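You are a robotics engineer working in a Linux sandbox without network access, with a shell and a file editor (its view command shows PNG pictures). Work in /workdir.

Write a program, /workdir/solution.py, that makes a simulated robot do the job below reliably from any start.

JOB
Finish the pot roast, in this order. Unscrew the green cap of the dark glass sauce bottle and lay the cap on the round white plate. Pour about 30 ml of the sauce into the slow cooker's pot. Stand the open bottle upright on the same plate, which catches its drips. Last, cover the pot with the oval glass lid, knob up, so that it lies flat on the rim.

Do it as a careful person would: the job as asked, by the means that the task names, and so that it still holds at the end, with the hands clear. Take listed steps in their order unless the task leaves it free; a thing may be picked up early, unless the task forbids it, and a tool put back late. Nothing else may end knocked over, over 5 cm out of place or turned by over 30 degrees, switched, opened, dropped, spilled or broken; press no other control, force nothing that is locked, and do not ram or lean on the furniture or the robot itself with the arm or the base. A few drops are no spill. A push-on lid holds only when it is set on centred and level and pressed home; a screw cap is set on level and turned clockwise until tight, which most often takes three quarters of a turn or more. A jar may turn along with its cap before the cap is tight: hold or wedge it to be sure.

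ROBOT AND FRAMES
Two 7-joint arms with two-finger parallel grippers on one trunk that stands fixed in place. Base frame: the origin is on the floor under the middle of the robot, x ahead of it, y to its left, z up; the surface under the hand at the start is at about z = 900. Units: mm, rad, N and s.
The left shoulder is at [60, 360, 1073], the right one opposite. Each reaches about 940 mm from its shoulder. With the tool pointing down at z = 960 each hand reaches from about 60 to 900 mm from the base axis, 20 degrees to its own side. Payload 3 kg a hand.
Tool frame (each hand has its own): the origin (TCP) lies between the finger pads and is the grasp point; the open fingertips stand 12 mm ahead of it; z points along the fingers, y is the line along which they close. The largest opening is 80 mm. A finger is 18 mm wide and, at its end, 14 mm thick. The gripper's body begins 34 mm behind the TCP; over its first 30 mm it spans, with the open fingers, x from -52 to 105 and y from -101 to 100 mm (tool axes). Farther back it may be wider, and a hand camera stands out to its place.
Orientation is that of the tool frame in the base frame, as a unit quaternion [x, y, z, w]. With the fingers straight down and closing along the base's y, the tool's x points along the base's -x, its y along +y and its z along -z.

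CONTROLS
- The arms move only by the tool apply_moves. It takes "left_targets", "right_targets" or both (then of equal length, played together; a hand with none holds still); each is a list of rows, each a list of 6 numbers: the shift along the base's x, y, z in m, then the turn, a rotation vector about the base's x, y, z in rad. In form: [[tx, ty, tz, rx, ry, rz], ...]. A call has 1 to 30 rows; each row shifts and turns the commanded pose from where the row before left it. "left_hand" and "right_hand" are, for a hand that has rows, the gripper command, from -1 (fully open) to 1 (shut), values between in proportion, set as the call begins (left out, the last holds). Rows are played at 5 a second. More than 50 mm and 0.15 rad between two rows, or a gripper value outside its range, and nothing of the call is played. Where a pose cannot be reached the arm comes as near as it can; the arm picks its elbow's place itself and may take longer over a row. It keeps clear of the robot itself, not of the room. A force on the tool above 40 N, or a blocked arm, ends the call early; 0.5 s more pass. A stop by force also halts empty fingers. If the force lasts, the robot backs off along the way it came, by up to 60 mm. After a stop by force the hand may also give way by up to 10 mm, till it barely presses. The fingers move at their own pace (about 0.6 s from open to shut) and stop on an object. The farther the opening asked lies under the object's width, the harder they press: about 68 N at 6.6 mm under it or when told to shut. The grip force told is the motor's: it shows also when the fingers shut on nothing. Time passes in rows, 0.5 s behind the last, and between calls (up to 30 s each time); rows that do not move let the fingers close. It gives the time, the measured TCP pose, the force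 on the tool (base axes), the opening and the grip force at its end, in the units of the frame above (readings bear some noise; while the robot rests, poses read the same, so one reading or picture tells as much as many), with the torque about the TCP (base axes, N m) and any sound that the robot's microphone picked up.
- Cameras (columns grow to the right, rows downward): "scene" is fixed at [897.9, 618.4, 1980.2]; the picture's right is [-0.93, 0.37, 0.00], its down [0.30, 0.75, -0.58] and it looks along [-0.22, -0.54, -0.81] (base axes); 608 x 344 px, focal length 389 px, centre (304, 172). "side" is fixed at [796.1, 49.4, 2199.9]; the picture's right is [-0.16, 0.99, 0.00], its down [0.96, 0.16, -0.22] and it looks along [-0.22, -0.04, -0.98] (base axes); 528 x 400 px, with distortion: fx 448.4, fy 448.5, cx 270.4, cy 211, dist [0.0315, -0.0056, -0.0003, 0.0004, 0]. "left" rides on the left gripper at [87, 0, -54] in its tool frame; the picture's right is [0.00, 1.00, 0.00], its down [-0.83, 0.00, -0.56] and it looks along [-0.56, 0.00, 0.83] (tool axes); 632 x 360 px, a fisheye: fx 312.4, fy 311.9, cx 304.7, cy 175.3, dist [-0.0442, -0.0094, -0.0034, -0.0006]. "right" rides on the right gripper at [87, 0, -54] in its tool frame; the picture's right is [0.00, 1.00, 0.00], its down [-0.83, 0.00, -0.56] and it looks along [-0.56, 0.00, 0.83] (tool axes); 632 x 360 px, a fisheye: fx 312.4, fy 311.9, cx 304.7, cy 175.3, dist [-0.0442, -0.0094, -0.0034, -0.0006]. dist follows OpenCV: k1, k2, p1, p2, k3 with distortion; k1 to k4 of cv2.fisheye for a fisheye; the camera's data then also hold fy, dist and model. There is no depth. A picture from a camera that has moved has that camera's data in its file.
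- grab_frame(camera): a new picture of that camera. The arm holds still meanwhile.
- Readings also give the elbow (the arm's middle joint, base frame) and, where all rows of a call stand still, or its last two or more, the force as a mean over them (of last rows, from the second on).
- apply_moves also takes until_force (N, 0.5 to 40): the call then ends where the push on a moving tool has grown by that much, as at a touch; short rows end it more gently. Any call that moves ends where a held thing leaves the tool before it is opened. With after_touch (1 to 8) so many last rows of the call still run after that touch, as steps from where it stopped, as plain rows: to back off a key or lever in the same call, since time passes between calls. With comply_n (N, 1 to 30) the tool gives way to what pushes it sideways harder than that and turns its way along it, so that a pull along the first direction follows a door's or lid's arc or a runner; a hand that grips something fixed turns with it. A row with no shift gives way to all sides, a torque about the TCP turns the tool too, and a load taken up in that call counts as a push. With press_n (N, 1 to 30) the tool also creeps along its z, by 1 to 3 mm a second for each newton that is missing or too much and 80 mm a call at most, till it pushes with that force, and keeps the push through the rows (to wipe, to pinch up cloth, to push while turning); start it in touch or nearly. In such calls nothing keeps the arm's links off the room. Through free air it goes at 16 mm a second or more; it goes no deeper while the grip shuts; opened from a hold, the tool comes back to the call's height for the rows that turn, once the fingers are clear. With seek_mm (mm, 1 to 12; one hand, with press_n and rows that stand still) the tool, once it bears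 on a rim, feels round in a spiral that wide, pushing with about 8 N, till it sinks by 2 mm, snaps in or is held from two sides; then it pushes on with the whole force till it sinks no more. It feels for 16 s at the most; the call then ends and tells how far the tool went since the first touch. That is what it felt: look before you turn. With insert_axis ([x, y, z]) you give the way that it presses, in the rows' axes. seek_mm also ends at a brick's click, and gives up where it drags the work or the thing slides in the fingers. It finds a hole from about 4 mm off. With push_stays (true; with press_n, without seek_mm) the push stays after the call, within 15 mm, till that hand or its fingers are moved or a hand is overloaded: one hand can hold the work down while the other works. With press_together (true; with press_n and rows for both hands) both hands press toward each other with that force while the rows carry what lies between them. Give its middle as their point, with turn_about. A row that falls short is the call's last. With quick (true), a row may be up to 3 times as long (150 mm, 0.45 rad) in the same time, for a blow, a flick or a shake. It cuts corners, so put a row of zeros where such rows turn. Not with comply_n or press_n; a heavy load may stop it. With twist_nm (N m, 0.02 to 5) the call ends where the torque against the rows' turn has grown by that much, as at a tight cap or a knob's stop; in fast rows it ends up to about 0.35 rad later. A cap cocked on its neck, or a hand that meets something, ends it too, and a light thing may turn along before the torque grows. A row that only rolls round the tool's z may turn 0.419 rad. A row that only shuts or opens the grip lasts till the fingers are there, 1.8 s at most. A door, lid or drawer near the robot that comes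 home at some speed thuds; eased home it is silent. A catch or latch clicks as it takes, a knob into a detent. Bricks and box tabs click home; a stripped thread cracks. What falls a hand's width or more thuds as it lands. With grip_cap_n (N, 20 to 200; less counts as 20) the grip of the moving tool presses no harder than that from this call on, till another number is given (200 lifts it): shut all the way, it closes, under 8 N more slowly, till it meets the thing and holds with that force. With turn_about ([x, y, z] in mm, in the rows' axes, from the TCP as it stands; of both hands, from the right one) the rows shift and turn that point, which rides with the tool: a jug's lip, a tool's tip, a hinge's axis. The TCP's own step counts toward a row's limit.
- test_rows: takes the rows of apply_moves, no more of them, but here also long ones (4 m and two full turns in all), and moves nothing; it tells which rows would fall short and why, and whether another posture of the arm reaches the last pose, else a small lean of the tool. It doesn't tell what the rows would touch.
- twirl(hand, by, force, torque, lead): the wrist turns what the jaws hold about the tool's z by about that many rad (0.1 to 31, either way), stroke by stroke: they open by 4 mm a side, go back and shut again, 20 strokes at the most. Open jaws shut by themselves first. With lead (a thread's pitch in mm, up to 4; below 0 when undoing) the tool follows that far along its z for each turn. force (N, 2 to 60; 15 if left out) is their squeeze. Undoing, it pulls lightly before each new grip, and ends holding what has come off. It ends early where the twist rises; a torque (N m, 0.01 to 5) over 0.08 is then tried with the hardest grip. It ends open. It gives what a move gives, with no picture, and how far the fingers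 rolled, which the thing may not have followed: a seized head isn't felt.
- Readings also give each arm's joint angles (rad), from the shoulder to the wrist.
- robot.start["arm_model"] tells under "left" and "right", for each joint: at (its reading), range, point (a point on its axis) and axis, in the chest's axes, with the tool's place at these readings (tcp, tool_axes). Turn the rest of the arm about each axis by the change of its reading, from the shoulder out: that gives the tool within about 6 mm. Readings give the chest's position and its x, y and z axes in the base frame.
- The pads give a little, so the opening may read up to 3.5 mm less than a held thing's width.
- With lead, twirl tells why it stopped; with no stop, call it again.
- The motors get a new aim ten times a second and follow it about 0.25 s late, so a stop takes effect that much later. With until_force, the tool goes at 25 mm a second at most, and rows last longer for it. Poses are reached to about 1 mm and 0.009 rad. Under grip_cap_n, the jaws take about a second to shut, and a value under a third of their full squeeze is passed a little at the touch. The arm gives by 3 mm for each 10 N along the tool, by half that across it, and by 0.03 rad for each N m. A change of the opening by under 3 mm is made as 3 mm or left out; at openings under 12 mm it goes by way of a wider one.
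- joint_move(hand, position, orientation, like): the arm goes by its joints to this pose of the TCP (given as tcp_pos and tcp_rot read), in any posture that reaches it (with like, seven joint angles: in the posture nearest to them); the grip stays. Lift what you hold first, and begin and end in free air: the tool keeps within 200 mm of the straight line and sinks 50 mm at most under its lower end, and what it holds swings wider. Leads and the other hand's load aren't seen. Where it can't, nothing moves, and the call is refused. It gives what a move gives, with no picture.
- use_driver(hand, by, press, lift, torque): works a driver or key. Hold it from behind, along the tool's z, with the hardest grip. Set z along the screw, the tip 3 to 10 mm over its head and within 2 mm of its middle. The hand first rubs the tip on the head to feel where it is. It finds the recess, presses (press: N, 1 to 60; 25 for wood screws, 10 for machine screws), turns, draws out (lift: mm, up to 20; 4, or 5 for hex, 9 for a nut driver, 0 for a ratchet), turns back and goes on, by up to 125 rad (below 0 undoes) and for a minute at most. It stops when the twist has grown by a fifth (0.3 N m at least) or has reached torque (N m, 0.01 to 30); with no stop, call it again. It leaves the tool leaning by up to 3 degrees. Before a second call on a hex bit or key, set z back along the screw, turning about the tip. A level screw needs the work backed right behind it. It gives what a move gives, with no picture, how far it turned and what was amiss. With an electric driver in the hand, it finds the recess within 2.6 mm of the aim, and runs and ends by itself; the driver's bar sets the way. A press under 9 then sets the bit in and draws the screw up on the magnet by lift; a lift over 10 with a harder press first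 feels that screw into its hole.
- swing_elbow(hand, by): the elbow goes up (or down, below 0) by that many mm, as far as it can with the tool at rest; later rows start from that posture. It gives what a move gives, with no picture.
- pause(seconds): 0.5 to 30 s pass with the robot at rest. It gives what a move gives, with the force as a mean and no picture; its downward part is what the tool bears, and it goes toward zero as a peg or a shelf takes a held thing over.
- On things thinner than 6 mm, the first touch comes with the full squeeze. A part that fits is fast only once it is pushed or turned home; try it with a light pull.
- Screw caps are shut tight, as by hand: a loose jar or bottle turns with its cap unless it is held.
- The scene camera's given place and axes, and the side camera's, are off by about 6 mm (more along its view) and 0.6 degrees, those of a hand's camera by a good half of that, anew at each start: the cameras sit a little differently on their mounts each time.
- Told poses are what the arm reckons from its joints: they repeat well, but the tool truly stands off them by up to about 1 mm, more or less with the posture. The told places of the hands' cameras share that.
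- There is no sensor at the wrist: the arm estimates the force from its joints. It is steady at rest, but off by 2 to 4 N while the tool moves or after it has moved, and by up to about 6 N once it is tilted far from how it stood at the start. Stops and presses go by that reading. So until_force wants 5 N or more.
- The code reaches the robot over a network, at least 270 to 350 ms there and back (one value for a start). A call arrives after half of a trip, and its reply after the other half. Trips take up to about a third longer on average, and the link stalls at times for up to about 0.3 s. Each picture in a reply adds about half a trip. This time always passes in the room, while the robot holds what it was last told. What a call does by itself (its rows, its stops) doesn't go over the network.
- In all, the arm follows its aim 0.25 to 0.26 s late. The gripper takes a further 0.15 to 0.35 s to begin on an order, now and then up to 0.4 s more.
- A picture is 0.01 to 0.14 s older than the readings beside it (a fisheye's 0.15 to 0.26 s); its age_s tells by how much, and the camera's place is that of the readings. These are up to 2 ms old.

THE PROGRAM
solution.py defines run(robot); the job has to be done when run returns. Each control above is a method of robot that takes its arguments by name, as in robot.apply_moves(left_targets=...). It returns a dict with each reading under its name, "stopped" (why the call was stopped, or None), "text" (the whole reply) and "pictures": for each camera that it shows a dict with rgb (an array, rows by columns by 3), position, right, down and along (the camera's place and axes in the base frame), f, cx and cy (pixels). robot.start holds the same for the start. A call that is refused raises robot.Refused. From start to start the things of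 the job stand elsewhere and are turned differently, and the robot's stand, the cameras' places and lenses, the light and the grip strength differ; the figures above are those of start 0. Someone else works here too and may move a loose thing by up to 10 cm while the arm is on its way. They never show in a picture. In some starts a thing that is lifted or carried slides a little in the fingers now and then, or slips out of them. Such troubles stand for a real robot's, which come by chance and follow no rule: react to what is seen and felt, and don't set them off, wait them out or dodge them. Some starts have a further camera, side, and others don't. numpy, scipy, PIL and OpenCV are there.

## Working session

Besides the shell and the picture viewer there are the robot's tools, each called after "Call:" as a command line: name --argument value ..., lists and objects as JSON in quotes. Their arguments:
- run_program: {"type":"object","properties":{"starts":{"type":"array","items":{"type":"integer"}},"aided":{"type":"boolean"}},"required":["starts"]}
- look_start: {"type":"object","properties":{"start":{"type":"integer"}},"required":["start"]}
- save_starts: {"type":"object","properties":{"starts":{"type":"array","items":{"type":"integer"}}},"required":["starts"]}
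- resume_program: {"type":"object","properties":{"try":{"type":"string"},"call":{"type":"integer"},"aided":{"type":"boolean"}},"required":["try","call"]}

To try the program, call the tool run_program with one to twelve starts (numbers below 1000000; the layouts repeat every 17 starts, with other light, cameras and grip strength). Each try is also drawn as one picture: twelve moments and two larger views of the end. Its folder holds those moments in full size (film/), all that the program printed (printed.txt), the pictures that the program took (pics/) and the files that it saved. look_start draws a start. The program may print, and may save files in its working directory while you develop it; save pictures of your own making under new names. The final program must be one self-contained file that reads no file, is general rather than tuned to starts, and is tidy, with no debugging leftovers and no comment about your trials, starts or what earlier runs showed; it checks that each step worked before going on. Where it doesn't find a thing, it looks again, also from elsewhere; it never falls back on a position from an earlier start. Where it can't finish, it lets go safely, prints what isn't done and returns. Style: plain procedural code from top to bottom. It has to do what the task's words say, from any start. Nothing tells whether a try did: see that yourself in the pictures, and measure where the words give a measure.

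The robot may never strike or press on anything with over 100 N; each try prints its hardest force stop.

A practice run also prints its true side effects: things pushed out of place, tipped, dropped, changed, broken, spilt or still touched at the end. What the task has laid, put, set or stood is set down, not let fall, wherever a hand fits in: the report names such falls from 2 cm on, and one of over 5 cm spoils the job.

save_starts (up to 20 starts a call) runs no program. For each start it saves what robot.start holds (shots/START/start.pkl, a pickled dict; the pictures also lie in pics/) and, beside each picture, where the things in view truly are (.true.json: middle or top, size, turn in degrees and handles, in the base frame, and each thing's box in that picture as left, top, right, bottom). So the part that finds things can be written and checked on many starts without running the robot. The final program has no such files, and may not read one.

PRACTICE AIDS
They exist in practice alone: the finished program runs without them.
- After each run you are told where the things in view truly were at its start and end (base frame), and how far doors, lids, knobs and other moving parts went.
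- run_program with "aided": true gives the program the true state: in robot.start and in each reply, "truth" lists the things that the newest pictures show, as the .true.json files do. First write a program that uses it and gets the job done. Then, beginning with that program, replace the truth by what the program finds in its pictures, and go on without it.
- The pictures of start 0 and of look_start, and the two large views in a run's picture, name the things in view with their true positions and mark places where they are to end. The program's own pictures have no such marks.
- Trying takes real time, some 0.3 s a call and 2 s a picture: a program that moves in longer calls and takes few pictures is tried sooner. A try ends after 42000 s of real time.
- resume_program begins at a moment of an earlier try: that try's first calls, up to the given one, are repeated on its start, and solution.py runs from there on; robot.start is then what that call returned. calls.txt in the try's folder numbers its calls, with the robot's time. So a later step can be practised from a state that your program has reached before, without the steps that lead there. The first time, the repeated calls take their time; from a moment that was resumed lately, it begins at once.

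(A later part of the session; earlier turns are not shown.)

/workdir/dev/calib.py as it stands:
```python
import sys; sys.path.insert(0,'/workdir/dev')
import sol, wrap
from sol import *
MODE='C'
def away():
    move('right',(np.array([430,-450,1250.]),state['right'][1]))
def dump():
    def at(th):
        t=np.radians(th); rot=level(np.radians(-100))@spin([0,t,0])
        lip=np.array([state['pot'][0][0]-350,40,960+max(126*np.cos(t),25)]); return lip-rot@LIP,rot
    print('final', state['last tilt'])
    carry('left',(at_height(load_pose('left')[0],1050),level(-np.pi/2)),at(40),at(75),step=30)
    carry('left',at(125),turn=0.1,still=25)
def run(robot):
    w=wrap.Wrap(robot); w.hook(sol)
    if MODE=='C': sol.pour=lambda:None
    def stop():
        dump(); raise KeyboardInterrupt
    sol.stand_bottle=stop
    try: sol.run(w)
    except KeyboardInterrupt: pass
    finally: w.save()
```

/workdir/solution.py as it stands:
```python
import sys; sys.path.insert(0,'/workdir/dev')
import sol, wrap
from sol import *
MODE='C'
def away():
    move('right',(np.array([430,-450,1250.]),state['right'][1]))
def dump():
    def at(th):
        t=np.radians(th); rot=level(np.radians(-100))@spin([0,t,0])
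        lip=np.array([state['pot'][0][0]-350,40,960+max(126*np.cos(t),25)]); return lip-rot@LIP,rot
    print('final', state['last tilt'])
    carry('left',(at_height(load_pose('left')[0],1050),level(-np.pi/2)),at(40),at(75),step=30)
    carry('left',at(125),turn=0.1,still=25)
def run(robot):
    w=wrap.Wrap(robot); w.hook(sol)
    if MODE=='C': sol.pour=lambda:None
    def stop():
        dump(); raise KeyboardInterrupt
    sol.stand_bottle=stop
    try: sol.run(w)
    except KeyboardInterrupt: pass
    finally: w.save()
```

Call:
resume_program --try "039_start57" --call 167 --aided true

```text
start 57: the program ran to its end; ended at 249 s after 4 calls; force stops 0; side effects: browning tipped; spilled 34 ml or g; browning is still touched; something was spilt; picture: runs/046_start57/film.png
truly, at the start (base frame, mm): browning sauce bottle middle [440.0, 158.0, 963.0], turned -112.0 degrees; side plate middle [414.0, -164.0, 910.0], turned -129.0 degrees; slow cooker pot middle [750.0, 100.0, 1036.0], turned -90.0 degrees; glass lid middle [742.0, -346.0, 938.0], turned -2.0 degrees; pot rim top [750.0, 100.0, 1092.0], turned -90.0 degrees; onion piece middle [695.0, 214.0, 1065.0], turned -9.0 degrees; onion piece middle [674.0, 177.0, 1065.0], turned -162.0 degrees; onion piece middle [728.0, 229.0, 1066.0], turned -82.0 degrees; onion piece middle [723.0, 197.0, 1067.0], turned -43.0 degrees; onion piece middle [669.0, 104.0, 1066.0], turned -6.0 degrees; bottle cap middle [440.0, 158.0, 1021.0], turned -112.0 degrees; onion piece middle [694.0, 82.0, 1066.0], turned -128.0 degrees; heat dial middle [586.0, 145.0, 972.0], turned to -60.0 degrees (shut -60.0, open 60.0); carrot slice middle [820.0, 169.0, 1064.0], turned -58.0 degrees; onion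 piece middle [708.0, 40.0, 1065.0], turned -114.0 degrees; beef roast middle [749.0, 125.0, 1026.0], turned -91.0 degrees
truly, at the end (base frame, mm): browning sauce bottle middle [378.0, 89.0, 1031.0], turned 108.0 degrees; side plate middle [414.0, -164.0, 910.0], turned -129.0 degrees; slow cooker pot middle [750.0, 100.0, 1036.0], turned -90.0 degrees; glass lid middle [742.0, -346.0, 938.0], turned -2.0 degrees; pot rim top [750.0, 100.0, 1092.0], turned -90.0 degrees; heat dial middle [586.0, 145.0, 972.0], turned to -60.0 degrees (shut -60.0, open 60.0); bottle cap middle [453.0, -163.0, 914.0], turned 51.0 degrees; onion piece middle [669.0, 104.0, 1066.0], turned -6.0 degrees; onion piece middle [674.0, 177.0, 1066.0], turned -162.0 degrees; onion piece middle [694.0, 82.0, 1067.0], turned -128.0 degrees; onion piece middle [706.0, 41.0, 1066.0], turned -122.0 degrees; onion piece middle [693.0, -15.0, 1067.0], turned -70.0 degrees; onion piece middle [695.0, 214.0, 1066.0], turned -9.0 degrees; onion piece middle [731.0, 40.0, 1067.0], turned -2.0 degrees; onion piece middle [723.0, 197.0, 1067.0], turned -43.0 degrees; onion piece middle [733.0, 12.0, 1066.0], turned -71.0 degrees
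truly, parts that move: heat dial turns from -60 (shut) to 60 (open) degrees: -60 at the start, -60 to -60 on the way, -60 at the end
[433.  30. 923.] 0
```

Call:
resume_program --try "039_start58" --call 152 --aided true

```text
start 58: the program ran to its end; ended at 243 s after 4 calls; force stops 0; side effects: browning tipped; spilled 54 ml or g; browning is still touched; something was spilt; picture: runs/047_start58/film.png
truly, at the start (base frame, mm): browning sauce bottle middle [434.0, 246.0, 963.0], turned -159.0 degrees; side plate middle [461.0, -101.0, 910.0], turned 89.0 degrees; slow cooker pot middle [750.0, 150.0, 1036.0], turned -90.0 degrees; glass lid middle [742.0, -296.0, 938.0], turned -2.0 degrees; pot rim top [750.0, 150.0, 1092.0], turned -90.0 degrees; bottle cap middle [434.0, 246.0, 1021.0], turned -159.0 degrees; onion piece middle [674.0, 227.0, 1065.0], turned -162.0 degrees; onion piece middle [669.0, 154.0, 1066.0], turned -6.0 degrees; onion piece middle [728.0, 279.0, 1066.0], turned -82.0 degrees; heat dial middle [586.0, 195.0, 972.0], turned to -60.0 degrees (shut -60.0, open 60.0); onion piece middle [694.0, 132.0, 1066.0], turned -128.0 degrees
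truly, at the end (base frame, mm): browning sauce bottle middle [378.0, 89.0, 1030.0], turned 161.0 degrees; side plate middle [461.0, -101.0, 910.0], turned 89.0 degrees; slow cooker pot middle [750.0, 150.0, 1036.0], turned -90.0 degrees; glass lid middle [742.0, -296.0, 938.0], turned -2.0 degrees; pot rim top [750.0, 150.0, 1092.0], turned -90.0 degrees; heat dial middle [586.0, 195.0, 972.0], turned to -60.0 degrees (shut -60.0, open 60.0); bottle cap middle [501.0, -100.0, 914.0], turned 0.0 degrees; onion piece middle [669.0, 154.0, 1066.0], turned -6.0 degrees; onion piece middle [694.0, 132.0, 1067.0], turned -128.0 degrees; onion piece middle [674.0, 227.0, 1066.0], turned -162.0 degrees; slow cooker middle [744.0, 150.0, 991.0], turned -90.0 degrees; oval measuring spoon middle [706.0, -66.0, 904.0], turned -168.0 degrees; beef roast middle [749.0, 175.0, 1026.0], turned -91.0 degrees; onion piece middle [758.0, 18.0, 1066.0], turned -150.0 degrees; onion piece middle [728.0, 279.0, 1067.0], turned -82.0 degrees; celery slice middle [780.0, 54.0, 1066.0], turned -87.0 degrees
truly, parts that move: heat dial turns from -60 (shut) to 60 (open) degrees: -60 at the start, -60 to -60 on the way, -60 at the end
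[429.  57. 923.] 0
```

Call:
resume_program --try "039_start59" --call 152 --aided true

```text
start 59: the program ran to its end; ended at 230 s after 4 calls; force stops 0; side effects: browning tipped; spilled 55 ml or g; browning is still touched; something was spilt; picture: runs/048_start59/film.png
truly, at the start (base frame, mm): browning sauce bottle middle [395.0, 227.0, 963.0], turned -27.0 degrees; side plate middle [358.0, -192.0, 910.0], turned 92.0 degrees; slow cooker pot middle [700.0, 200.0, 1036.0], turned -90.0 degrees; glass lid middle [692.0, -246.0, 938.0], turned -2.0 degrees; pot rim top [700.0, 200.0, 1092.0], turned -90.0 degrees; onion piece middle [624.0, 277.0, 1065.0], turned -162.0 degrees; onion piece middle [645.0, 314.0, 1065.0], turned -9.0 degrees; onion piece middle [619.0, 204.0, 1066.0], turned -6.0 degrees; onion piece middle [678.0, 329.0, 1066.0], turned -82.0 degrees; onion piece middle [644.0, 182.0, 1066.0], turned -128.0 degrees; onion piece middle [658.0, 140.0, 1065.0], turned -114.0 degrees; bottle cap middle [395.0, 227.0, 1021.0], turned -27.0 degrees; onion piece middle [643.0, 85.0, 1066.0], turned -67.0 degrees; carrot slice middle [770.0, 269.0, 1064.0], turned -58.0 degrees; beef roast middle [699.0, 225.0, 1026.0], turned -91.0 degrees; heat dial middle [536.0, 245.0, 972.0], turned to -60.0 degrees (shut -60.0, open 60.0)
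truly, at the end (base frame, mm): browning sauce bottle middle [378.0, 89.0, 1030.0], turned 12.0 degrees; side plate middle [358.0, -192.0, 910.0], turned 92.0 degrees; slow cooker pot middle [700.0, 200.0, 1036.0], turned -90.0 degrees; glass lid middle [692.0, -246.0, 938.0], turned -2.0 degrees; pot rim top [700.0, 200.0, 1092.0], turned -90.0 degrees; heat dial middle [536.0, 245.0, 972.0], turned to -60.0 degrees (shut -60.0, open 60.0); onion piece middle [643.0, 85.0, 1067.0], turned -67.0 degrees; onion piece middle [619.0, 204.0, 1066.0], turned -6.0 degrees; onion piece middle [645.0, 182.0, 1067.0], turned -128.0 degrees; onion piece middle [659.0, 148.0, 1066.0], turned -127.0 degrees; bottle cap middle [399.0, -191.0, 914.0], turned 128.0 degrees; onion piece middle [624.0, 277.0, 1066.0], turned -162.0 degrees; oval measuring spoon middle [656.0, -16.0, 904.0], turned -168.0 degrees; onion piece middle [709.0, 68.0, 1066.0], turned -149.0 degrees; slow cooker middle [694.0, 200.0, 991.0], turned -90.0 degrees; onion piece middle [645.0, 314.0, 1066.0], turned -9.0 degrees
truly, parts that move: heat dial turns from -60 (shut) to 60 (open) degrees: -60 at the start, -60 to -60 on the way, -60 at the end; crockery cupboard drawer slides from 0 (shut) to 475 (open) mm: 0 at the start, 0 to 0 on the way, 0 at the end
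[381.  31. 919.] 0
```

Call:
resume_program --try "039_start60" --call 199 --aided true

```text
start 60: the program ran to its end; ended at 319 s after 4 calls; force stops 0; side effects: browning tipped; spilled 40 ml or g; browning is still touched; something was spilt; picture: runs/049_start60/film.png
truly, at the start (base frame, mm): browning sauce bottle middle [553.0, -61.0, 963.0], turned -175.0 degrees; side plate middle [378.0, -167.0, 910.0], turned 108.0 degrees; slow cooker pot middle [750.0, 100.0, 1036.0], turned -90.0 degrees; glass lid middle [742.0, -346.0, 938.0], turned -2.0 degrees; pot rim top [750.0, 100.0, 1092.0], turned -90.0 degrees; bottle cap middle [553.0, -61.0, 1021.0], turned -175.0 degrees; onion piece middle [669.0, 104.0, 1066.0], turned -6.0 degrees; onion piece middle [674.0, 177.0, 1065.0], turned -162.0 degrees; onion piece middle [694.0, 82.0, 1066.0], turned -128.0 degrees; onion piece middle [728.0, 229.0, 1066.0], turned -82.0 degrees; heat dial middle [586.0, 145.0, 972.0], turned to -60.0 degrees (shut -60.0, open 60.0)
truly, at the end (base frame, mm): browning sauce bottle middle [378.0, 89.0, 1031.0], turned 167.0 degrees; side plate middle [378.0, -167.0, 910.0], turned 108.0 degrees; slow cooker pot middle [750.0, 100.0, 1036.0], turned -90.0 degrees; glass lid middle [742.0, -346.0, 938.0], turned -2.0 degrees; pot rim top [750.0, 100.0, 1092.0], turned -90.0 degrees; heat dial middle [586.0, 145.0, 972.0], turned to -60.0 degrees (shut -60.0, open 60.0); bottle cap middle [416.0, -167.0, 914.0], turned -7.0 degrees; onion piece middle [669.0, 104.0, 1066.0], turned -6.0 degrees; onion piece middle [674.0, 177.0, 1066.0], turned -162.0 degrees; onion piece middle [694.0, 82.0, 1067.0], turned -128.0 degrees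; slow cooker middle [744.0, 100.0, 991.0], turned -90.0 degrees; beef roast middle [749.0, 125.0, 1026.0], turned -91.0 degrees; onion piece middle [728.0, 229.0, 1067.0], turned -82.0 degrees; onion piece middle [758.0, -32.0, 1066.0], turned -150.0 degrees; oval measuring spoon middle [706.0, -116.0, 904.0], turned -168.0 degrees; celery slice middle [780.0, 4.0, 1066.0], turned -88.0 degrees
truly, parts that move: heat dial turns from -60 (shut) to 60 (open) degrees: -60 at the start, -60 to -60 on the way, -60 at the end
[431.  30. 923.] 0
```

```bash
cd /workdir; cp dev/sol_v4.py solution.py
```

```text
(no output)
```

```bash
cd /workdir; cp dev/calib.py solution.py; grep -n "^MODE" solution.py
```

```text
4:MODE='C'
```

Call:
run_program --starts '[51,52,53,54,55,56,57,58,59,60]' --aided true

```text
start 51: the program ran to its end; ended at 177 s after 90 calls; force stops 0; side effects: browning tipped; spilled 80 ml or g; browning is still touched; something was spilt; picture: runs/050_start51/film.png
truly, at the start (base frame, mm): browning sauce bottle middle [507.0, 220.0, 963.0], turned -44.0 degrees; side plate middle [450.0, -194.0, 910.0], turned 1.0 degrees; slow cooker pot middle [800.0, 200.0, 1036.0], turned -90.0 degrees; glass lid middle [792.0, -246.0, 938.0], turned -2.0 degrees; pot rim top [800.0, 200.0, 1092.0], turned -90.0 degrees; bottle cap middle [507.0, 220.0, 1021.0], turned -44.0 degrees
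truly, at the end (base frame, mm): browning sauce bottle middle [460.0, 86.0, 1029.0], turned 34.0 degrees; side plate middle [450.0, -194.0, 910.0], turned 1.0 degrees; slow cooker pot middle [800.0, 200.0, 1036.0], turned -90.0 degrees; glass lid middle [792.0, -246.0, 938.0], turned -2.0 degrees; pot rim top [800.0, 200.0, 1092.0], turned -90.0 degrees; heat dial middle [636.0, 245.0, 972.0], turned to -60.0 degrees (shut -60.0, open 60.0); onion piece middle [719.0, 204.0, 1066.0], turned -6.0 degrees; bottle cap middle [489.0, -197.0, 914.0], turned 100.0 degrees; onion piece middle [744.0, 182.0, 1066.0], turned -128.0 degrees; onion piece middle [758.0, 140.0, 1065.0], turned -114.0 degrees; onion piece middle [724.0, 277.0, 1065.0], turned -162.0 degrees; oval measuring spoon middle [756.0, -16.0, 904.0], turned -168.0 degrees; onion piece middle [808.0, 68.0, 1065.0], turned -150.0 degrees; slow cooker middle [794.0, 200.0, 991.0], turned -90.0 degrees; onion piece middle [826.0, 85.0, 1065.0], turned -88.0 degrees; onion piece middle [745.0, 314.0, 1065.0], turned -9.0 degrees
truly, parts that move: heat dial turns from -60 (shut) to 60 (open) degrees: -60 at the start, -60 to -60 on the way, -60 at the end; crockery cupboard drawer slides from 0 (shut) to 475 (open) mm: 0 at the start, 0 to 0 on the way, 0 at the end; timer key slides from 0 (shut) to 2 (open) mm: -0 at the start, -0 to -0 on the way, -0 at the end; clear key slides from 0 (shut) to 2 (open) mm: -0 at the start, -0 to -0 on the way, -0 at the end
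final None

start 52: the program ran to its end; ended at 178 s after 90 calls; force stops 0; side effects: browning tipped; spilled 67 ml or g; browning is still touched; something was spilt; picture: runs/050_start52/film.png
truly, at the start (base frame, mm): browning sauce bottle middle [517.0, 292.0, 963.0], turned -144.0 degrees; side plate middle [470.0, -374.0, 910.0], turned 168.0 degrees; slow cooker pot middle [800.0, 150.0, 1036.0], turned -90.0 degrees; glass lid middle [792.0, -296.0, 938.0], turned -2.0 degrees; pot rim top [800.0, 150.0, 1092.0], turned -90.0 degrees; bottle cap middle [517.0, 292.0, 1021.0], turned -144.0 degrees; onion piece middle [744.0, 132.0, 1066.0], turned -128.0 degrees; onion piece middle [719.0, 154.0, 1066.0], turned -6.0 degrees
truly, at the end (base frame, mm): browning sauce bottle middle [456.0, 84.0, 1029.0], turned 141.0 degrees; side plate middle [470.0, -374.0, 910.0], turned 168.0 degrees; slow cooker pot middle [800.0, 150.0, 1036.0], turned -90.0 degrees; glass lid middle [792.0, -296.0, 938.0], turned -2.0 degrees; pot rim top [800.0, 150.0, 1092.0], turned -90.0 degrees; heat dial middle [636.0, 195.0, 972.0], turned to -60.0 degrees (shut -60.0, open 60.0); onion piece middle [719.0, 154.0, 1066.0], turned -6.0 degrees; slow cooker middle [794.0, 150.0, 991.0], turned -90.0 degrees; oval measuring spoon middle [756.0, -66.0, 904.0], turned -168.0 degrees; beef roast middle [799.0, 175.0, 1026.0], turned -91.0 degrees; onion piece middle [846.0, 73.0, 1065.0], turned -45.0 degrees; onion piece middle [867.0, 84.0, 1067.0], turned -35.0 degrees; wooden spoon middle [788.0, -130.0, 908.0], turned 1.0 degrees; onion piece middle [893.0, 132.0, 1065.0], turned -48.0 degrees
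truly, parts that move: heat dial turns from -60 (shut) to 60 (open) degrees: -60 at the start, -60 to -60 on the way, -60 at the end; crockery cupboard drawer slides from 0 (shut) to 475 (open) mm: 0 at the start, 0 to 0 on the way, 0 at the end; dial turns from 0 (shut) to 355 (open) degrees: 0 at the start, 0 to 0 on the way, 0 at the end; timer key slides from 0 (shut) to 2 (open) mm: -0 at the start, -0 to -0 on the way, -0 at the end; clear key slides from 0 (shut) to 2 (open) mm: -0 at the start, -0 to -0 on the way, -0 at the end
final None

start 53: the program ran to its end; ended at 170 s after 90 calls; force stops 0; side effects: browning tipped; spilled 65 ml or g; browning is still touched; something was spilt; picture: runs/050_start53/film.png
truly, at the start (base frame, mm): browning sauce bottle middle [342.0, 216.0, 963.0], turned 129.0 degrees; side plate middle [389.0, -235.0, 910.0], turned 0.0 degrees; slow cooker pot middle [700.0, 150.0, 1036.0], turned -90.0 degrees; glass lid middle [692.0, -296.0, 938.0], turned -2.0 degrees; pot rim top [700.0, 150.0, 1092.0], turned -90.0 degrees; onion piece middle [624.0, 227.0, 1065.0], turned -162.0 degrees; onion piece middle [619.0, 154.0, 1066.0], turned -6.0 degrees; onion piece middle [678.0, 279.0, 1066.0], turned -82.0 degrees; onion piece middle [644.0, 132.0, 1066.0], turned -128.0 degrees; onion piece middle [658.0, 90.0, 1065.0], turned -114.0 degrees; onion piece middle [643.0, 35.0, 1066.0], turned -67.0 degrees; carrot slice middle [770.0, 218.0, 1064.0], turned -58.0 degrees; beef roast middle [699.0, 175.0, 1026.0], turned -91.0 degrees; bottle cap middle [342.0, 216.0, 1021.0], turned 129.0 degrees; heat dial middle [536.0, 195.0, 972.0], turned to -60.0 degrees (shut -60.0, open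 60.0); onion piece middle [746.0, 73.0, 1065.0], turned -45.0 degrees
truly, at the end (base frame, mm): browning sauce bottle middle [359.0, 86.0, 1030.0], turned -163.0 degrees; side plate middle [389.0, -235.0, 910.0], turned 0.0 degrees; slow cooker pot middle [700.0, 150.0, 1036.0], turned -90.0 degrees; glass lid middle [692.0, -296.0, 938.0], turned -2.0 degrees; pot rim top [700.0, 150.0, 1092.0], turned -90.0 degrees; heat dial middle [536.0, 195.0, 972.0], turned to -60.0 degrees (shut -60.0, open 60.0); slow cooker middle [694.0, 150.0, 991.0], turned -90.0 degrees; bottle cap middle [428.0, -236.0, 914.0], turned -52.0 degrees; oval measuring spoon middle [656.0, -66.0, 904.0], turned -168.0 degrees; beef roast middle [699.0, 175.0, 1026.0], turned -91.0 degrees; onion piece middle [767.0, 84.0, 1067.0], turned -35.0 degrees; wooden spoon middle [688.0, -130.0, 908.0], turned 1.0 degrees; onion piece middle [793.0, 132.0, 1065.0], turned -48.0 degrees
truly, parts that move: heat dial turns from -60 (shut) to 60 (open) degrees: -60 at the start, -60 to -60 on the way, -60 at the end; timer key slides from 0 (shut) to 2 (open) mm: -0 at the start, -0 to -0 on the way, -0 at the end; clear key slides from 0 (shut) to 2 (open) mm: -0 at the start, -0 to -0 on the way, -0 at the end
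final None

start 54: the program ran to its end; ended at 178 s after 96 calls; force stops 0; side effects: browning tipped; spilled 79 ml or g; browning is still touched; something was spilt; picture: runs/050_start54/film.png
truly, at the start (base frame, mm): browning sauce bottle middle [457.0, 241.0, 963.0], turned -90.0 degrees; side plate middle [439.0, -207.0, 910.0], turned -86.0 degrees; slow cooker pot middle [750.0, 200.0, 1036.0], turned -90.0 degrees; glass lid middle [742.0, -246.0, 938.0], turned -2.0 degrees; pot rim top [750.0, 200.0, 1092.0], turned -90.0 degrees; bottle cap middle [457.0, 241.0, 1021.0], turned -90.0 degrees; onion piece middle [669.0, 204.0, 1066.0], turned -6.0 degrees; onion piece middle [674.0, 277.0, 1065.0], turned -162.0 degrees; onion piece middle [694.0, 182.0, 1066.0], turned -128.0 degrees
truly, at the end (base frame, mm): browning sauce bottle middle [411.0, 86.0, 1030.0], turned 98.0 degrees; side plate middle [439.0, -207.0, 910.0], turned -86.0 degrees; slow cooker pot middle [750.0, 200.0, 1036.0], turned -90.0 degrees; glass lid middle [742.0, -246.0, 938.0], turned -2.0 degrees; pot rim top [750.0, 200.0, 1092.0], turned -90.0 degrees; heat dial middle [586.0, 245.0, 972.0], turned to -60.0 degrees (shut -60.0, open 60.0); onion piece middle [693.0, 85.0, 1066.0], turned -67.0 degrees; onion piece middle [669.0, 204.0, 1066.0], turned -6.0 degrees; onion piece middle [694.0, 182.0, 1066.0], turned -128.0 degrees; onion piece middle [708.0, 140.0, 1065.0], turned -114.0 degrees; bottle cap middle [476.0, -206.0, 914.0], turned 107.0 degrees; onion piece middle [674.0, 277.0, 1065.0], turned -162.0 degrees; oval measuring spoon middle [706.0, -16.0, 904.0], turned -168.0 degrees; onion piece middle [758.0, 68.0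, 1065.0], turned -150.0 degrees; slow cooker middle [744.0, 200.0, 991.0], turned -90.0 degrees; onion piece middle [776.0, 85.0, 1065.0], turned -88.0 degrees
truly, parts that move: heat dial turns from -60 (shut) to 60 (open) degrees: -60 at the start, -60 to -60 on the way, -60 at the end; timer key slides from 0 (shut) to 2 (open) mm: -0 at the start, -0 to -0 on the way, -0 at the end; clear key slides from 0 (shut) to 2 (open) mm: -0 at the start, -0 to -0 on the way, -0 at the end
final None

start 55: the program ran to its end; ended at 187 s after 96 calls; force stops 0; side effects: browning tipped; spilled 62 ml or g; browning is still touched; something was spilt; picture: runs/050_start55/film.png
truly, at the start (base frame, mm): browning sauce bottle middle [348.0, 218.0, 963.0], turned 70.0 degrees; side plate middle [415.0, -133.0, 910.0], turned 1.0 degrees; slow cooker pot middle [750.0, 200.0, 1036.0], turned -90.0 degrees; glass lid middle [742.0, -246.0, 938.0], turned -2.0 degrees; pot rim top [750.0, 200.0, 1092.0], turned -90.0 degrees; bottle cap middle [348.0, 218.0, 1021.0], turned 70.0 degrees; onion piece middle [669.0, 204.0, 1066.0], turned -6.0 degrees
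truly, at the end (base frame, mm): browning sauce bottle middle [409.0, 86.0, 1031.0], turned -81.0 degrees; side plate middle [415.0, -133.0, 910.0], turned 1.0 degrees; slow cooker pot middle [750.0, 200.0, 1036.0], turned -90.0 degrees; glass lid middle [742.0, -246.0, 938.0], turned -2.0 degrees; pot rim top [750.0, 200.0, 1092.0], turned -90.0 degrees; heat dial middle [586.0, 245.0, 972.0], turned to -60.0 degrees (shut -60.0, open 60.0); bottle cap middle [454.0, -135.0, 914.0], turned -73.0 degrees; oval measuring spoon middle [706.0, -16.0, 904.0], turned -168.0 degrees; slow cooker middle [744.0, 200.0, 991.0], turned -90.0 degrees; beef roast middle [749.0, 225.0, 1026.0], turned -91.0 degrees; wooden spoon middle [738.0, -80.0, 908.0], turned 1.0 degrees; onion piece middle [817.0, 134.0, 1067.0], turned -35.0 degrees
truly, parts that move: heat dial turns from -60 (shut) to 60 (open) degrees: -60 at the start, -60 to -60 on the way, -60 at the end; clear key slides from 0 (shut) to 2 (open) mm: -0 at the start, -0 to -0 on the way, -0 at the end; timer key slides from 0 (shut) to 2 (open) mm: -0 at the start, -0 to -0 on the way, -0 at the end
final None

start 56: the program ran to its end; ended at 165 s after 90 calls; force stops 0; side effects: browning tipped; spilled 84 ml or g; browning is still touched; something was spilt; picture: runs/050_start56/film.png
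truly, at the start (base frame, mm): browning sauce bottle middle [351.0, 83.0, 963.0], turned -97.0 degrees; side plate middle [415.0, -251.0, 910.0], turned -145.0 degrees; slow cooker pot middle [750.0, 150.0, 1036.0], turned -90.0 degrees; glass lid middle [742.0, -296.0, 938.0], turned -2.0 degrees; pot rim top [750.0, 150.0, 1092.0], turned -90.0 degrees; onion piece middle [669.0, 154.0, 1066.0], turned -6.0 degrees; bottle cap middle [351.0, 83.0, 1021.0], turned -97.0 degrees; onion piece middle [674.0, 227.0, 1065.0], turned -162.0 degrees; onion piece middle [694.0, 132.0, 1066.0], turned -128.0 degrees; onion piece middle [728.0, 279.0, 1066.0], turned -82.0 degrees; heat dial middle [586.0, 195.0, 972.0], turned to -60.0 degrees (shut -60.0, open 60.0)
truly, at the end (base frame, mm): browning sauce bottle middle [406.0, 86.0, 1030.0], turned 73.0 degrees; side plate middle [415.0, -251.0, 910.0], turned -145.0 degrees; slow cooker pot middle [750.0, 150.0, 1036.0], turned -90.0 degrees; glass lid middle [742.0, -296.0, 938.0], turned -2.0 degrees; pot rim top [750.0, 150.0, 1092.0], turned -90.0 degrees; heat dial middle [586.0, 195.0, 972.0], turned to -60.0 degrees (shut -60.0, open 60.0); onion piece middle [669.0, 154.0, 1066.0], turned -6.0 degrees; onion piece middle [694.0, 132.0, 1066.0], turned -128.0 degrees; onion piece middle [674.0, 227.0, 1065.0], turned -162.0 degrees; slow cooker middle [744.0, 150.0, 991.0], turned -90.0 degrees; bottle cap middle [454.0, -252.0, 914.0], turned 78.0 degrees; oval measuring spoon middle [706.0, -66.0, 904.0], turned -168.0 degrees; beef roast middle [749.0, 175.0, 1026.0], turned -91.0 degrees; onion piece middle [758.0, 18.0, 1065.0], turned -150.0 degrees; celery slice middle [780.0, 53.0, 1066.0], turned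 -87.0 degrees; onion piece middle [728.0, 279.0, 1066.0], turned -82.0 degrees
truly, parts that move: heat dial turns from -60 (shut) to 60 (open) degrees: -60 at the start, -60 to -60 on the way, -60 at the end; crockery cupboard drawer slides from 0 (shut) to 475 (open) mm: 0 at the start, 0 to 0 on the way, 0 at the end; timer key slides from 0 (shut) to 2 (open) mm: -0 at the start, -0 to -0 on the way, -0 at the end; clear key slides from 0 (shut) to 2 (open) mm: -0 at the start, -0 to -0 on the way, -0 at the end
final None

start 57: the program ran to its end; ended at 170 s after 90 calls; force stops 0; side effects: browning tipped; spilled 63 ml or g; browning is still touched; something was spilt; picture: runs/050_start57/film.png
truly, at the start (base frame, mm): browning sauce bottle middle [440.0, 158.0, 963.0], turned -112.0 degrees; side plate middle [414.0, -164.0, 910.0], turned -129.0 degrees; slow cooker pot middle [750.0, 100.0, 1036.0], turned -90.0 degrees; glass lid middle [742.0, -346.0, 938.0], turned -2.0 degrees; pot rim top [750.0, 100.0, 1092.0], turned -90.0 degrees; onion piece middle [695.0, 214.0, 1065.0], turned -9.0 degrees; onion piece middle [674.0, 177.0, 1065.0], turned -162.0 degrees; onion piece middle [728.0, 229.0, 1066.0], turned -82.0 degrees; onion piece middle [723.0, 197.0, 1067.0], turned -43.0 degrees; onion piece middle [669.0, 104.0, 1066.0], turned -6.0 degrees; bottle cap middle [440.0, 158.0, 1021.0], turned -112.0 degrees; onion piece middle [694.0, 82.0, 1066.0], turned -128.0 degrees; heat dial middle [586.0, 145.0, 972.0], turned to -60.0 degrees (shut -60.0, open 60.0); carrot slice middle [820.0, 169.0, 1064.0], turned -58.0 degrees; onion piece middle [708.0, 40.0, 1065.0], turned -114.0 degrees; beef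 roast middle [749.0, 125.0, 1026.0], turned -91.0 degrees
truly, at the end (base frame, mm): browning sauce bottle middle [410.0, 84.0, 1029.0], turned 112.0 degrees; side plate middle [414.0, -164.0, 910.0], turned -129.0 degrees; slow cooker pot middle [750.0, 100.0, 1036.0], turned -90.0 degrees; glass lid middle [742.0, -346.0, 938.0], turned -2.0 degrees; pot rim top [750.0, 100.0, 1092.0], turned -90.0 degrees; heat dial middle [586.0, 145.0, 972.0], turned to -60.0 degrees (shut -60.0, open 60.0); clear key middle [595.0, 42.0, 963.0], slid to -0.0 (shut 0.0, open 2.0); onion piece middle [669.0, 104.0, 1066.0], turned -6.0 degrees; bottle cap middle [452.0, -164.0, 914.0], turned 51.0 degrees; onion piece middle [674.0, 177.0, 1065.0], turned -162.0 degrees; onion piece middle [694.0, 82.0, 1066.0], turned -128.0 degrees; onion piece middle [693.0, -15.0, 1066.0], turned -67.0 degrees; onion piece middle [708.0, 40.0, 1065.0], turned -114.0 degrees; onion piece middle [695.0, 214.0, 1065.0], turned -9.0 degrees; onion piece middle [727.0, 36.0, 1066.0], turned -120.0 degrees; onion piece middle [730.0, 12.0, 1065.0], turned -78.0 degrees
truly, parts that move: heat dial turns from -60 (shut) to 60 (open) degrees: -60 at the start, -60 to -60 on the way, -60 at the end; clear key slides from 0 (shut) to 2 (open) mm: -0 at the start, -0 to -0 on the way, -0 at the end; timer key slides from 0 (shut) to 2 (open) mm: -0 at the start, -0 to -0 on the way, -0 at the end
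final None

start 58: the program ran to its end; ended at 174 s after 90 calls; force stops 0; side effects: browning tipped; spilled 80 ml or g; browning is still touched; something was spilt; picture: runs/050_start58/film.png
truly, at the start (base frame, mm): browning sauce bottle middle [434.0, 246.0, 963.0], turned -159.0 degrees; side plate middle [461.0, -101.0, 910.0], turned 89.0 degrees; slow cooker pot middle [750.0, 150.0, 1036.0], turned -90.0 degrees; glass lid middle [742.0, -296.0, 938.0], turned -2.0 degrees; pot rim top [750.0, 150.0, 1092.0], turned -90.0 degrees; bottle cap middle [434.0, 246.0, 1021.0], turned -159.0 degrees; onion piece middle [674.0, 227.0, 1065.0], turned -162.0 degrees; onion piece middle [669.0, 154.0, 1066.0], turned -6.0 degrees; onion piece middle [728.0, 279.0, 1066.0], turned -82.0 degrees; heat dial middle [586.0, 195.0, 972.0], turned to -60.0 degrees (shut -60.0, open 60.0); onion piece middle [694.0, 132.0, 1066.0], turned -128.0 degrees
truly, at the end (base frame, mm): browning sauce bottle middle [409.0, 85.0, 1030.0], turned 158.0 degrees; side plate middle [461.0, -101.0, 910.0], turned 89.0 degrees; slow cooker pot middle [750.0, 150.0, 1036.0], turned -90.0 degrees; glass lid middle [742.0, -296.0, 938.0], turned -2.0 degrees; pot rim top [750.0, 150.0, 1092.0], turned -90.0 degrees; clear key middle [595.0, 92.0, 963.0], slid to -0.0 (shut 0.0, open 2.0); heat dial middle [586.0, 195.0, 972.0], turned to -60.0 degrees (shut -60.0, open 60.0); bottle cap middle [501.0, -99.0, 914.0], turned -2.0 degrees; onion piece middle [669.0, 154.0, 1066.0], turned -6.0 degrees; onion piece middle [694.0, 132.0, 1066.0], turned -128.0 degrees; onion piece middle [674.0, 227.0, 1065.0], turned -162.0 degrees; slow cooker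 middle [744.0, 150.0, 991.0], turned -90.0 degrees; oval measuring spoon middle [706.0, -66.0, 904.0], turned -168.0 degrees; beef roast middle [749.0, 175.0, 1026.0], turned -91.0 degrees; onion piece middle [758.0, 18.0, 1065.0], turned -150.0 degrees; celery slice middle [780.0, 53.0, 1066.0], turned -87.0 degrees
truly, parts that move: heat dial turns from -60 (shut) to 60 (open) degrees: -60 at the start, -60 to -60 on the way, -60 at the end; clear key slides from 0 (shut) to 2 (open) mm: -0 at the start, -0 to -0 on the way, -0 at the end; timer key slides from 0 (shut) to 2 (open) mm: -0 at the start, -0 to -0 on the way, -0 at the end
final None

start 59: the program ran to its end; ended at 166 s after 90 calls; force stops 0; side effects: browning tipped; spilled 84 ml or g; browning is still touched; something was spilt; picture: runs/050_start59/film.png
truly, at the start (base frame, mm): browning sauce bottle middle [395.0, 227.0, 963.0], turned -27.0 degrees; side plate middle [358.0, -192.0, 910.0], turned 92.0 degrees; slow cooker pot middle [700.0, 200.0, 1036.0], turned -90.0 degrees; glass lid middle [692.0, -246.0, 938.0], turned -2.0 degrees; pot rim top [700.0, 200.0, 1092.0], turned -90.0 degrees; onion piece middle [624.0, 277.0, 1065.0], turned -162.0 degrees; onion piece middle [645.0, 314.0, 1065.0], turned -9.0 degrees; onion piece middle [619.0, 204.0, 1066.0], turned -6.0 degrees; onion piece middle [678.0, 329.0, 1066.0], turned -82.0 degrees; onion piece middle [644.0, 182.0, 1066.0], turned -128.0 degrees; onion piece middle [658.0, 140.0, 1065.0], turned -114.0 degrees; bottle cap middle [395.0, 227.0, 1021.0], turned -27.0 degrees; onion piece middle [643.0, 85.0, 1066.0], turned -67.0 degrees; carrot slice middle [770.0, 269.0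, 1064.0], turned -58.0 degrees; beef roast middle [699.0, 225.0, 1026.0], turned -91.0 degrees; heat dial middle [536.0, 245.0, 972.0], turned to -60.0 degrees (shut -60.0, open 60.0)
truly, at the end (base frame, mm): browning sauce bottle middle [360.0, 88.0, 1031.0], turned 14.0 degrees; side plate middle [358.0, -192.0, 910.0], turned 92.0 degrees; slow cooker pot middle [700.0, 200.0, 1036.0], turned -90.0 degrees; glass lid middle [692.0, -246.0, 938.0], turned -2.0 degrees; pot rim top [700.0, 200.0, 1092.0], turned -90.0 degrees; heat dial middle [536.0, 245.0, 972.0], turned to -60.0 degrees (shut -60.0, open 60.0); onion piece middle [619.0, 204.0, 1066.0], turned -6.0 degrees; bottle cap middle [400.0, -191.0, 914.0], turned 130.0 degrees; oval measuring spoon middle [656.0, -16.0, 904.0], turned -168.0 degrees; slow cooker middle [694.0, 200.0, 991.0], turned -90.0 degrees; beef roast middle [699.0, 225.0, 1026.0], turned -91.0 degrees; onion piece middle [746.0, 123.0, 1065.0], turned -45.0 degrees; wooden spoon middle [688.0, -80.0, 908.0], turned 1.0 degrees; onion piece middle [678.0, 329.0, 1066.0], turned -82.0 degrees; onion piece middle [767.0, 134.0, 1067.0], turned -35.0 degrees; onion piece middle [789.0, 124.0, 1066.0], turned -120.0 degrees
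truly, parts that move: heat dial turns from -60 (shut) to 60 (open) degrees: -60 at the start, -60 to -60 on the way, -60 at the end; timer key slides from 0 (shut) to 2 (open) mm: -0 at the start, -0 to -0 on the way, -0 at the end; clear key slides from 0 (shut) to 2 (open) mm: -0 at the start, -0 to -0 on the way, -0 at the end
final None

start 60: the program ran to its end; ended at 210 s after 109 calls; force stops 0; side effects: browning tipped; spilled 71 ml or g; browning is still touched; something was spilt; picture: runs/050_start60/film.png
truly, at the start (base frame, mm): browning sauce bottle middle [553.0, -61.0, 963.0], turned -175.0 degrees; side plate middle [378.0, -167.0, 910.0], turned 108.0 degrees; slow cooker pot middle [750.0, 100.0, 1036.0], turned -90.0 degrees; glass lid middle [742.0, -346.0, 938.0], turned -2.0 degrees; pot rim top [750.0, 100.0, 1092.0], turned -90.0 degrees; bottle cap middle [553.0, -61.0, 1021.0], turned -175.0 degrees; onion piece middle [669.0, 104.0, 1066.0], turned -6.0 degrees; onion piece middle [674.0, 177.0, 1065.0], turned -162.0 degrees; onion piece middle [694.0, 82.0, 1066.0], turned -128.0 degrees; onion piece middle [728.0, 229.0, 1066.0], turned -82.0 degrees; heat dial middle [586.0, 145.0, 972.0], turned to -60.0 degrees (shut -60.0, open 60.0)
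truly, at the end (base frame, mm): browning sauce bottle middle [408.0, 85.0, 1030.0], turned 167.0 degrees; side plate middle [378.0, -167.0, 910.0], turned 108.0 degrees; slow cooker pot middle [750.0, 100.0, 1036.0], turned -90.0 degrees; glass lid middle [742.0, -346.0, 938.0], turned -2.0 degrees; pot rim top [750.0, 100.0, 1092.0], turned -90.0 degrees; heat dial middle [586.0, 145.0, 972.0], turned to -60.0 degrees (shut -60.0, open 60.0); clear key middle [595.0, 42.0, 963.0], slid to -0.0 (shut 0.0, open 2.0); onion piece middle [669.0, 104.0, 1066.0], turned -6.0 degrees; bottle cap middle [416.0, -166.0, 914.0], turned -7.0 degrees; onion piece middle [674.0, 177.0, 1065.0], turned -162.0 degrees; onion piece middle [694.0, 82.0, 1066.0], turned -128.0 degrees; slow cooker middle [744.0, 100.0, 991.0], turned -90.0 degrees; beef roast middle [749.0, 125.0, 1026.0], turned -91.0 degrees; onion piece middle [728.0, 229.0, 1066.0], turned -82.0 degrees; onion piece middle [758.0, -32.0, 1065.0], turned -150.0 degrees; oval measuring spoon middle [706.0, -116.0, 904.0], turned -168.0 degrees
truly, parts that move: heat dial turns from -60 (shut) to 60 (open) degrees: -60 at the start, -60 to -60 on the way, -60 at the end; clear key slides from 0 (shut) to 2 (open) mm: -0 at the start, -0 to -0 on the way, -0 at the end; timer key slides from 0 (shut) to 2 (open) mm: -0 at the start, -0 to -0 on the way, -0 at the end
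final None
```

```bash
cd /workdir; cp dev/sol_v4.py solution.py; cmp solution.py runs/039_start51/solution.py && echo "solution.py is the file of run 039"
```

```text
solution.py is the file of run 039
```

```bash
cd /workdir && cmp solution.py dev/sol_v4.py && echo same && python3 -c "import ast;ast.parse(open('solution.py').read());print('parses')" && wc -l solution.py && grep -nE "open\(|truth|pickle|np\.load|imread|imwrite|\.save\(" solution.py; ls
```

```text
same
parses
943 solution.py
dev
pics
runs
shots
solution.py
start0
```

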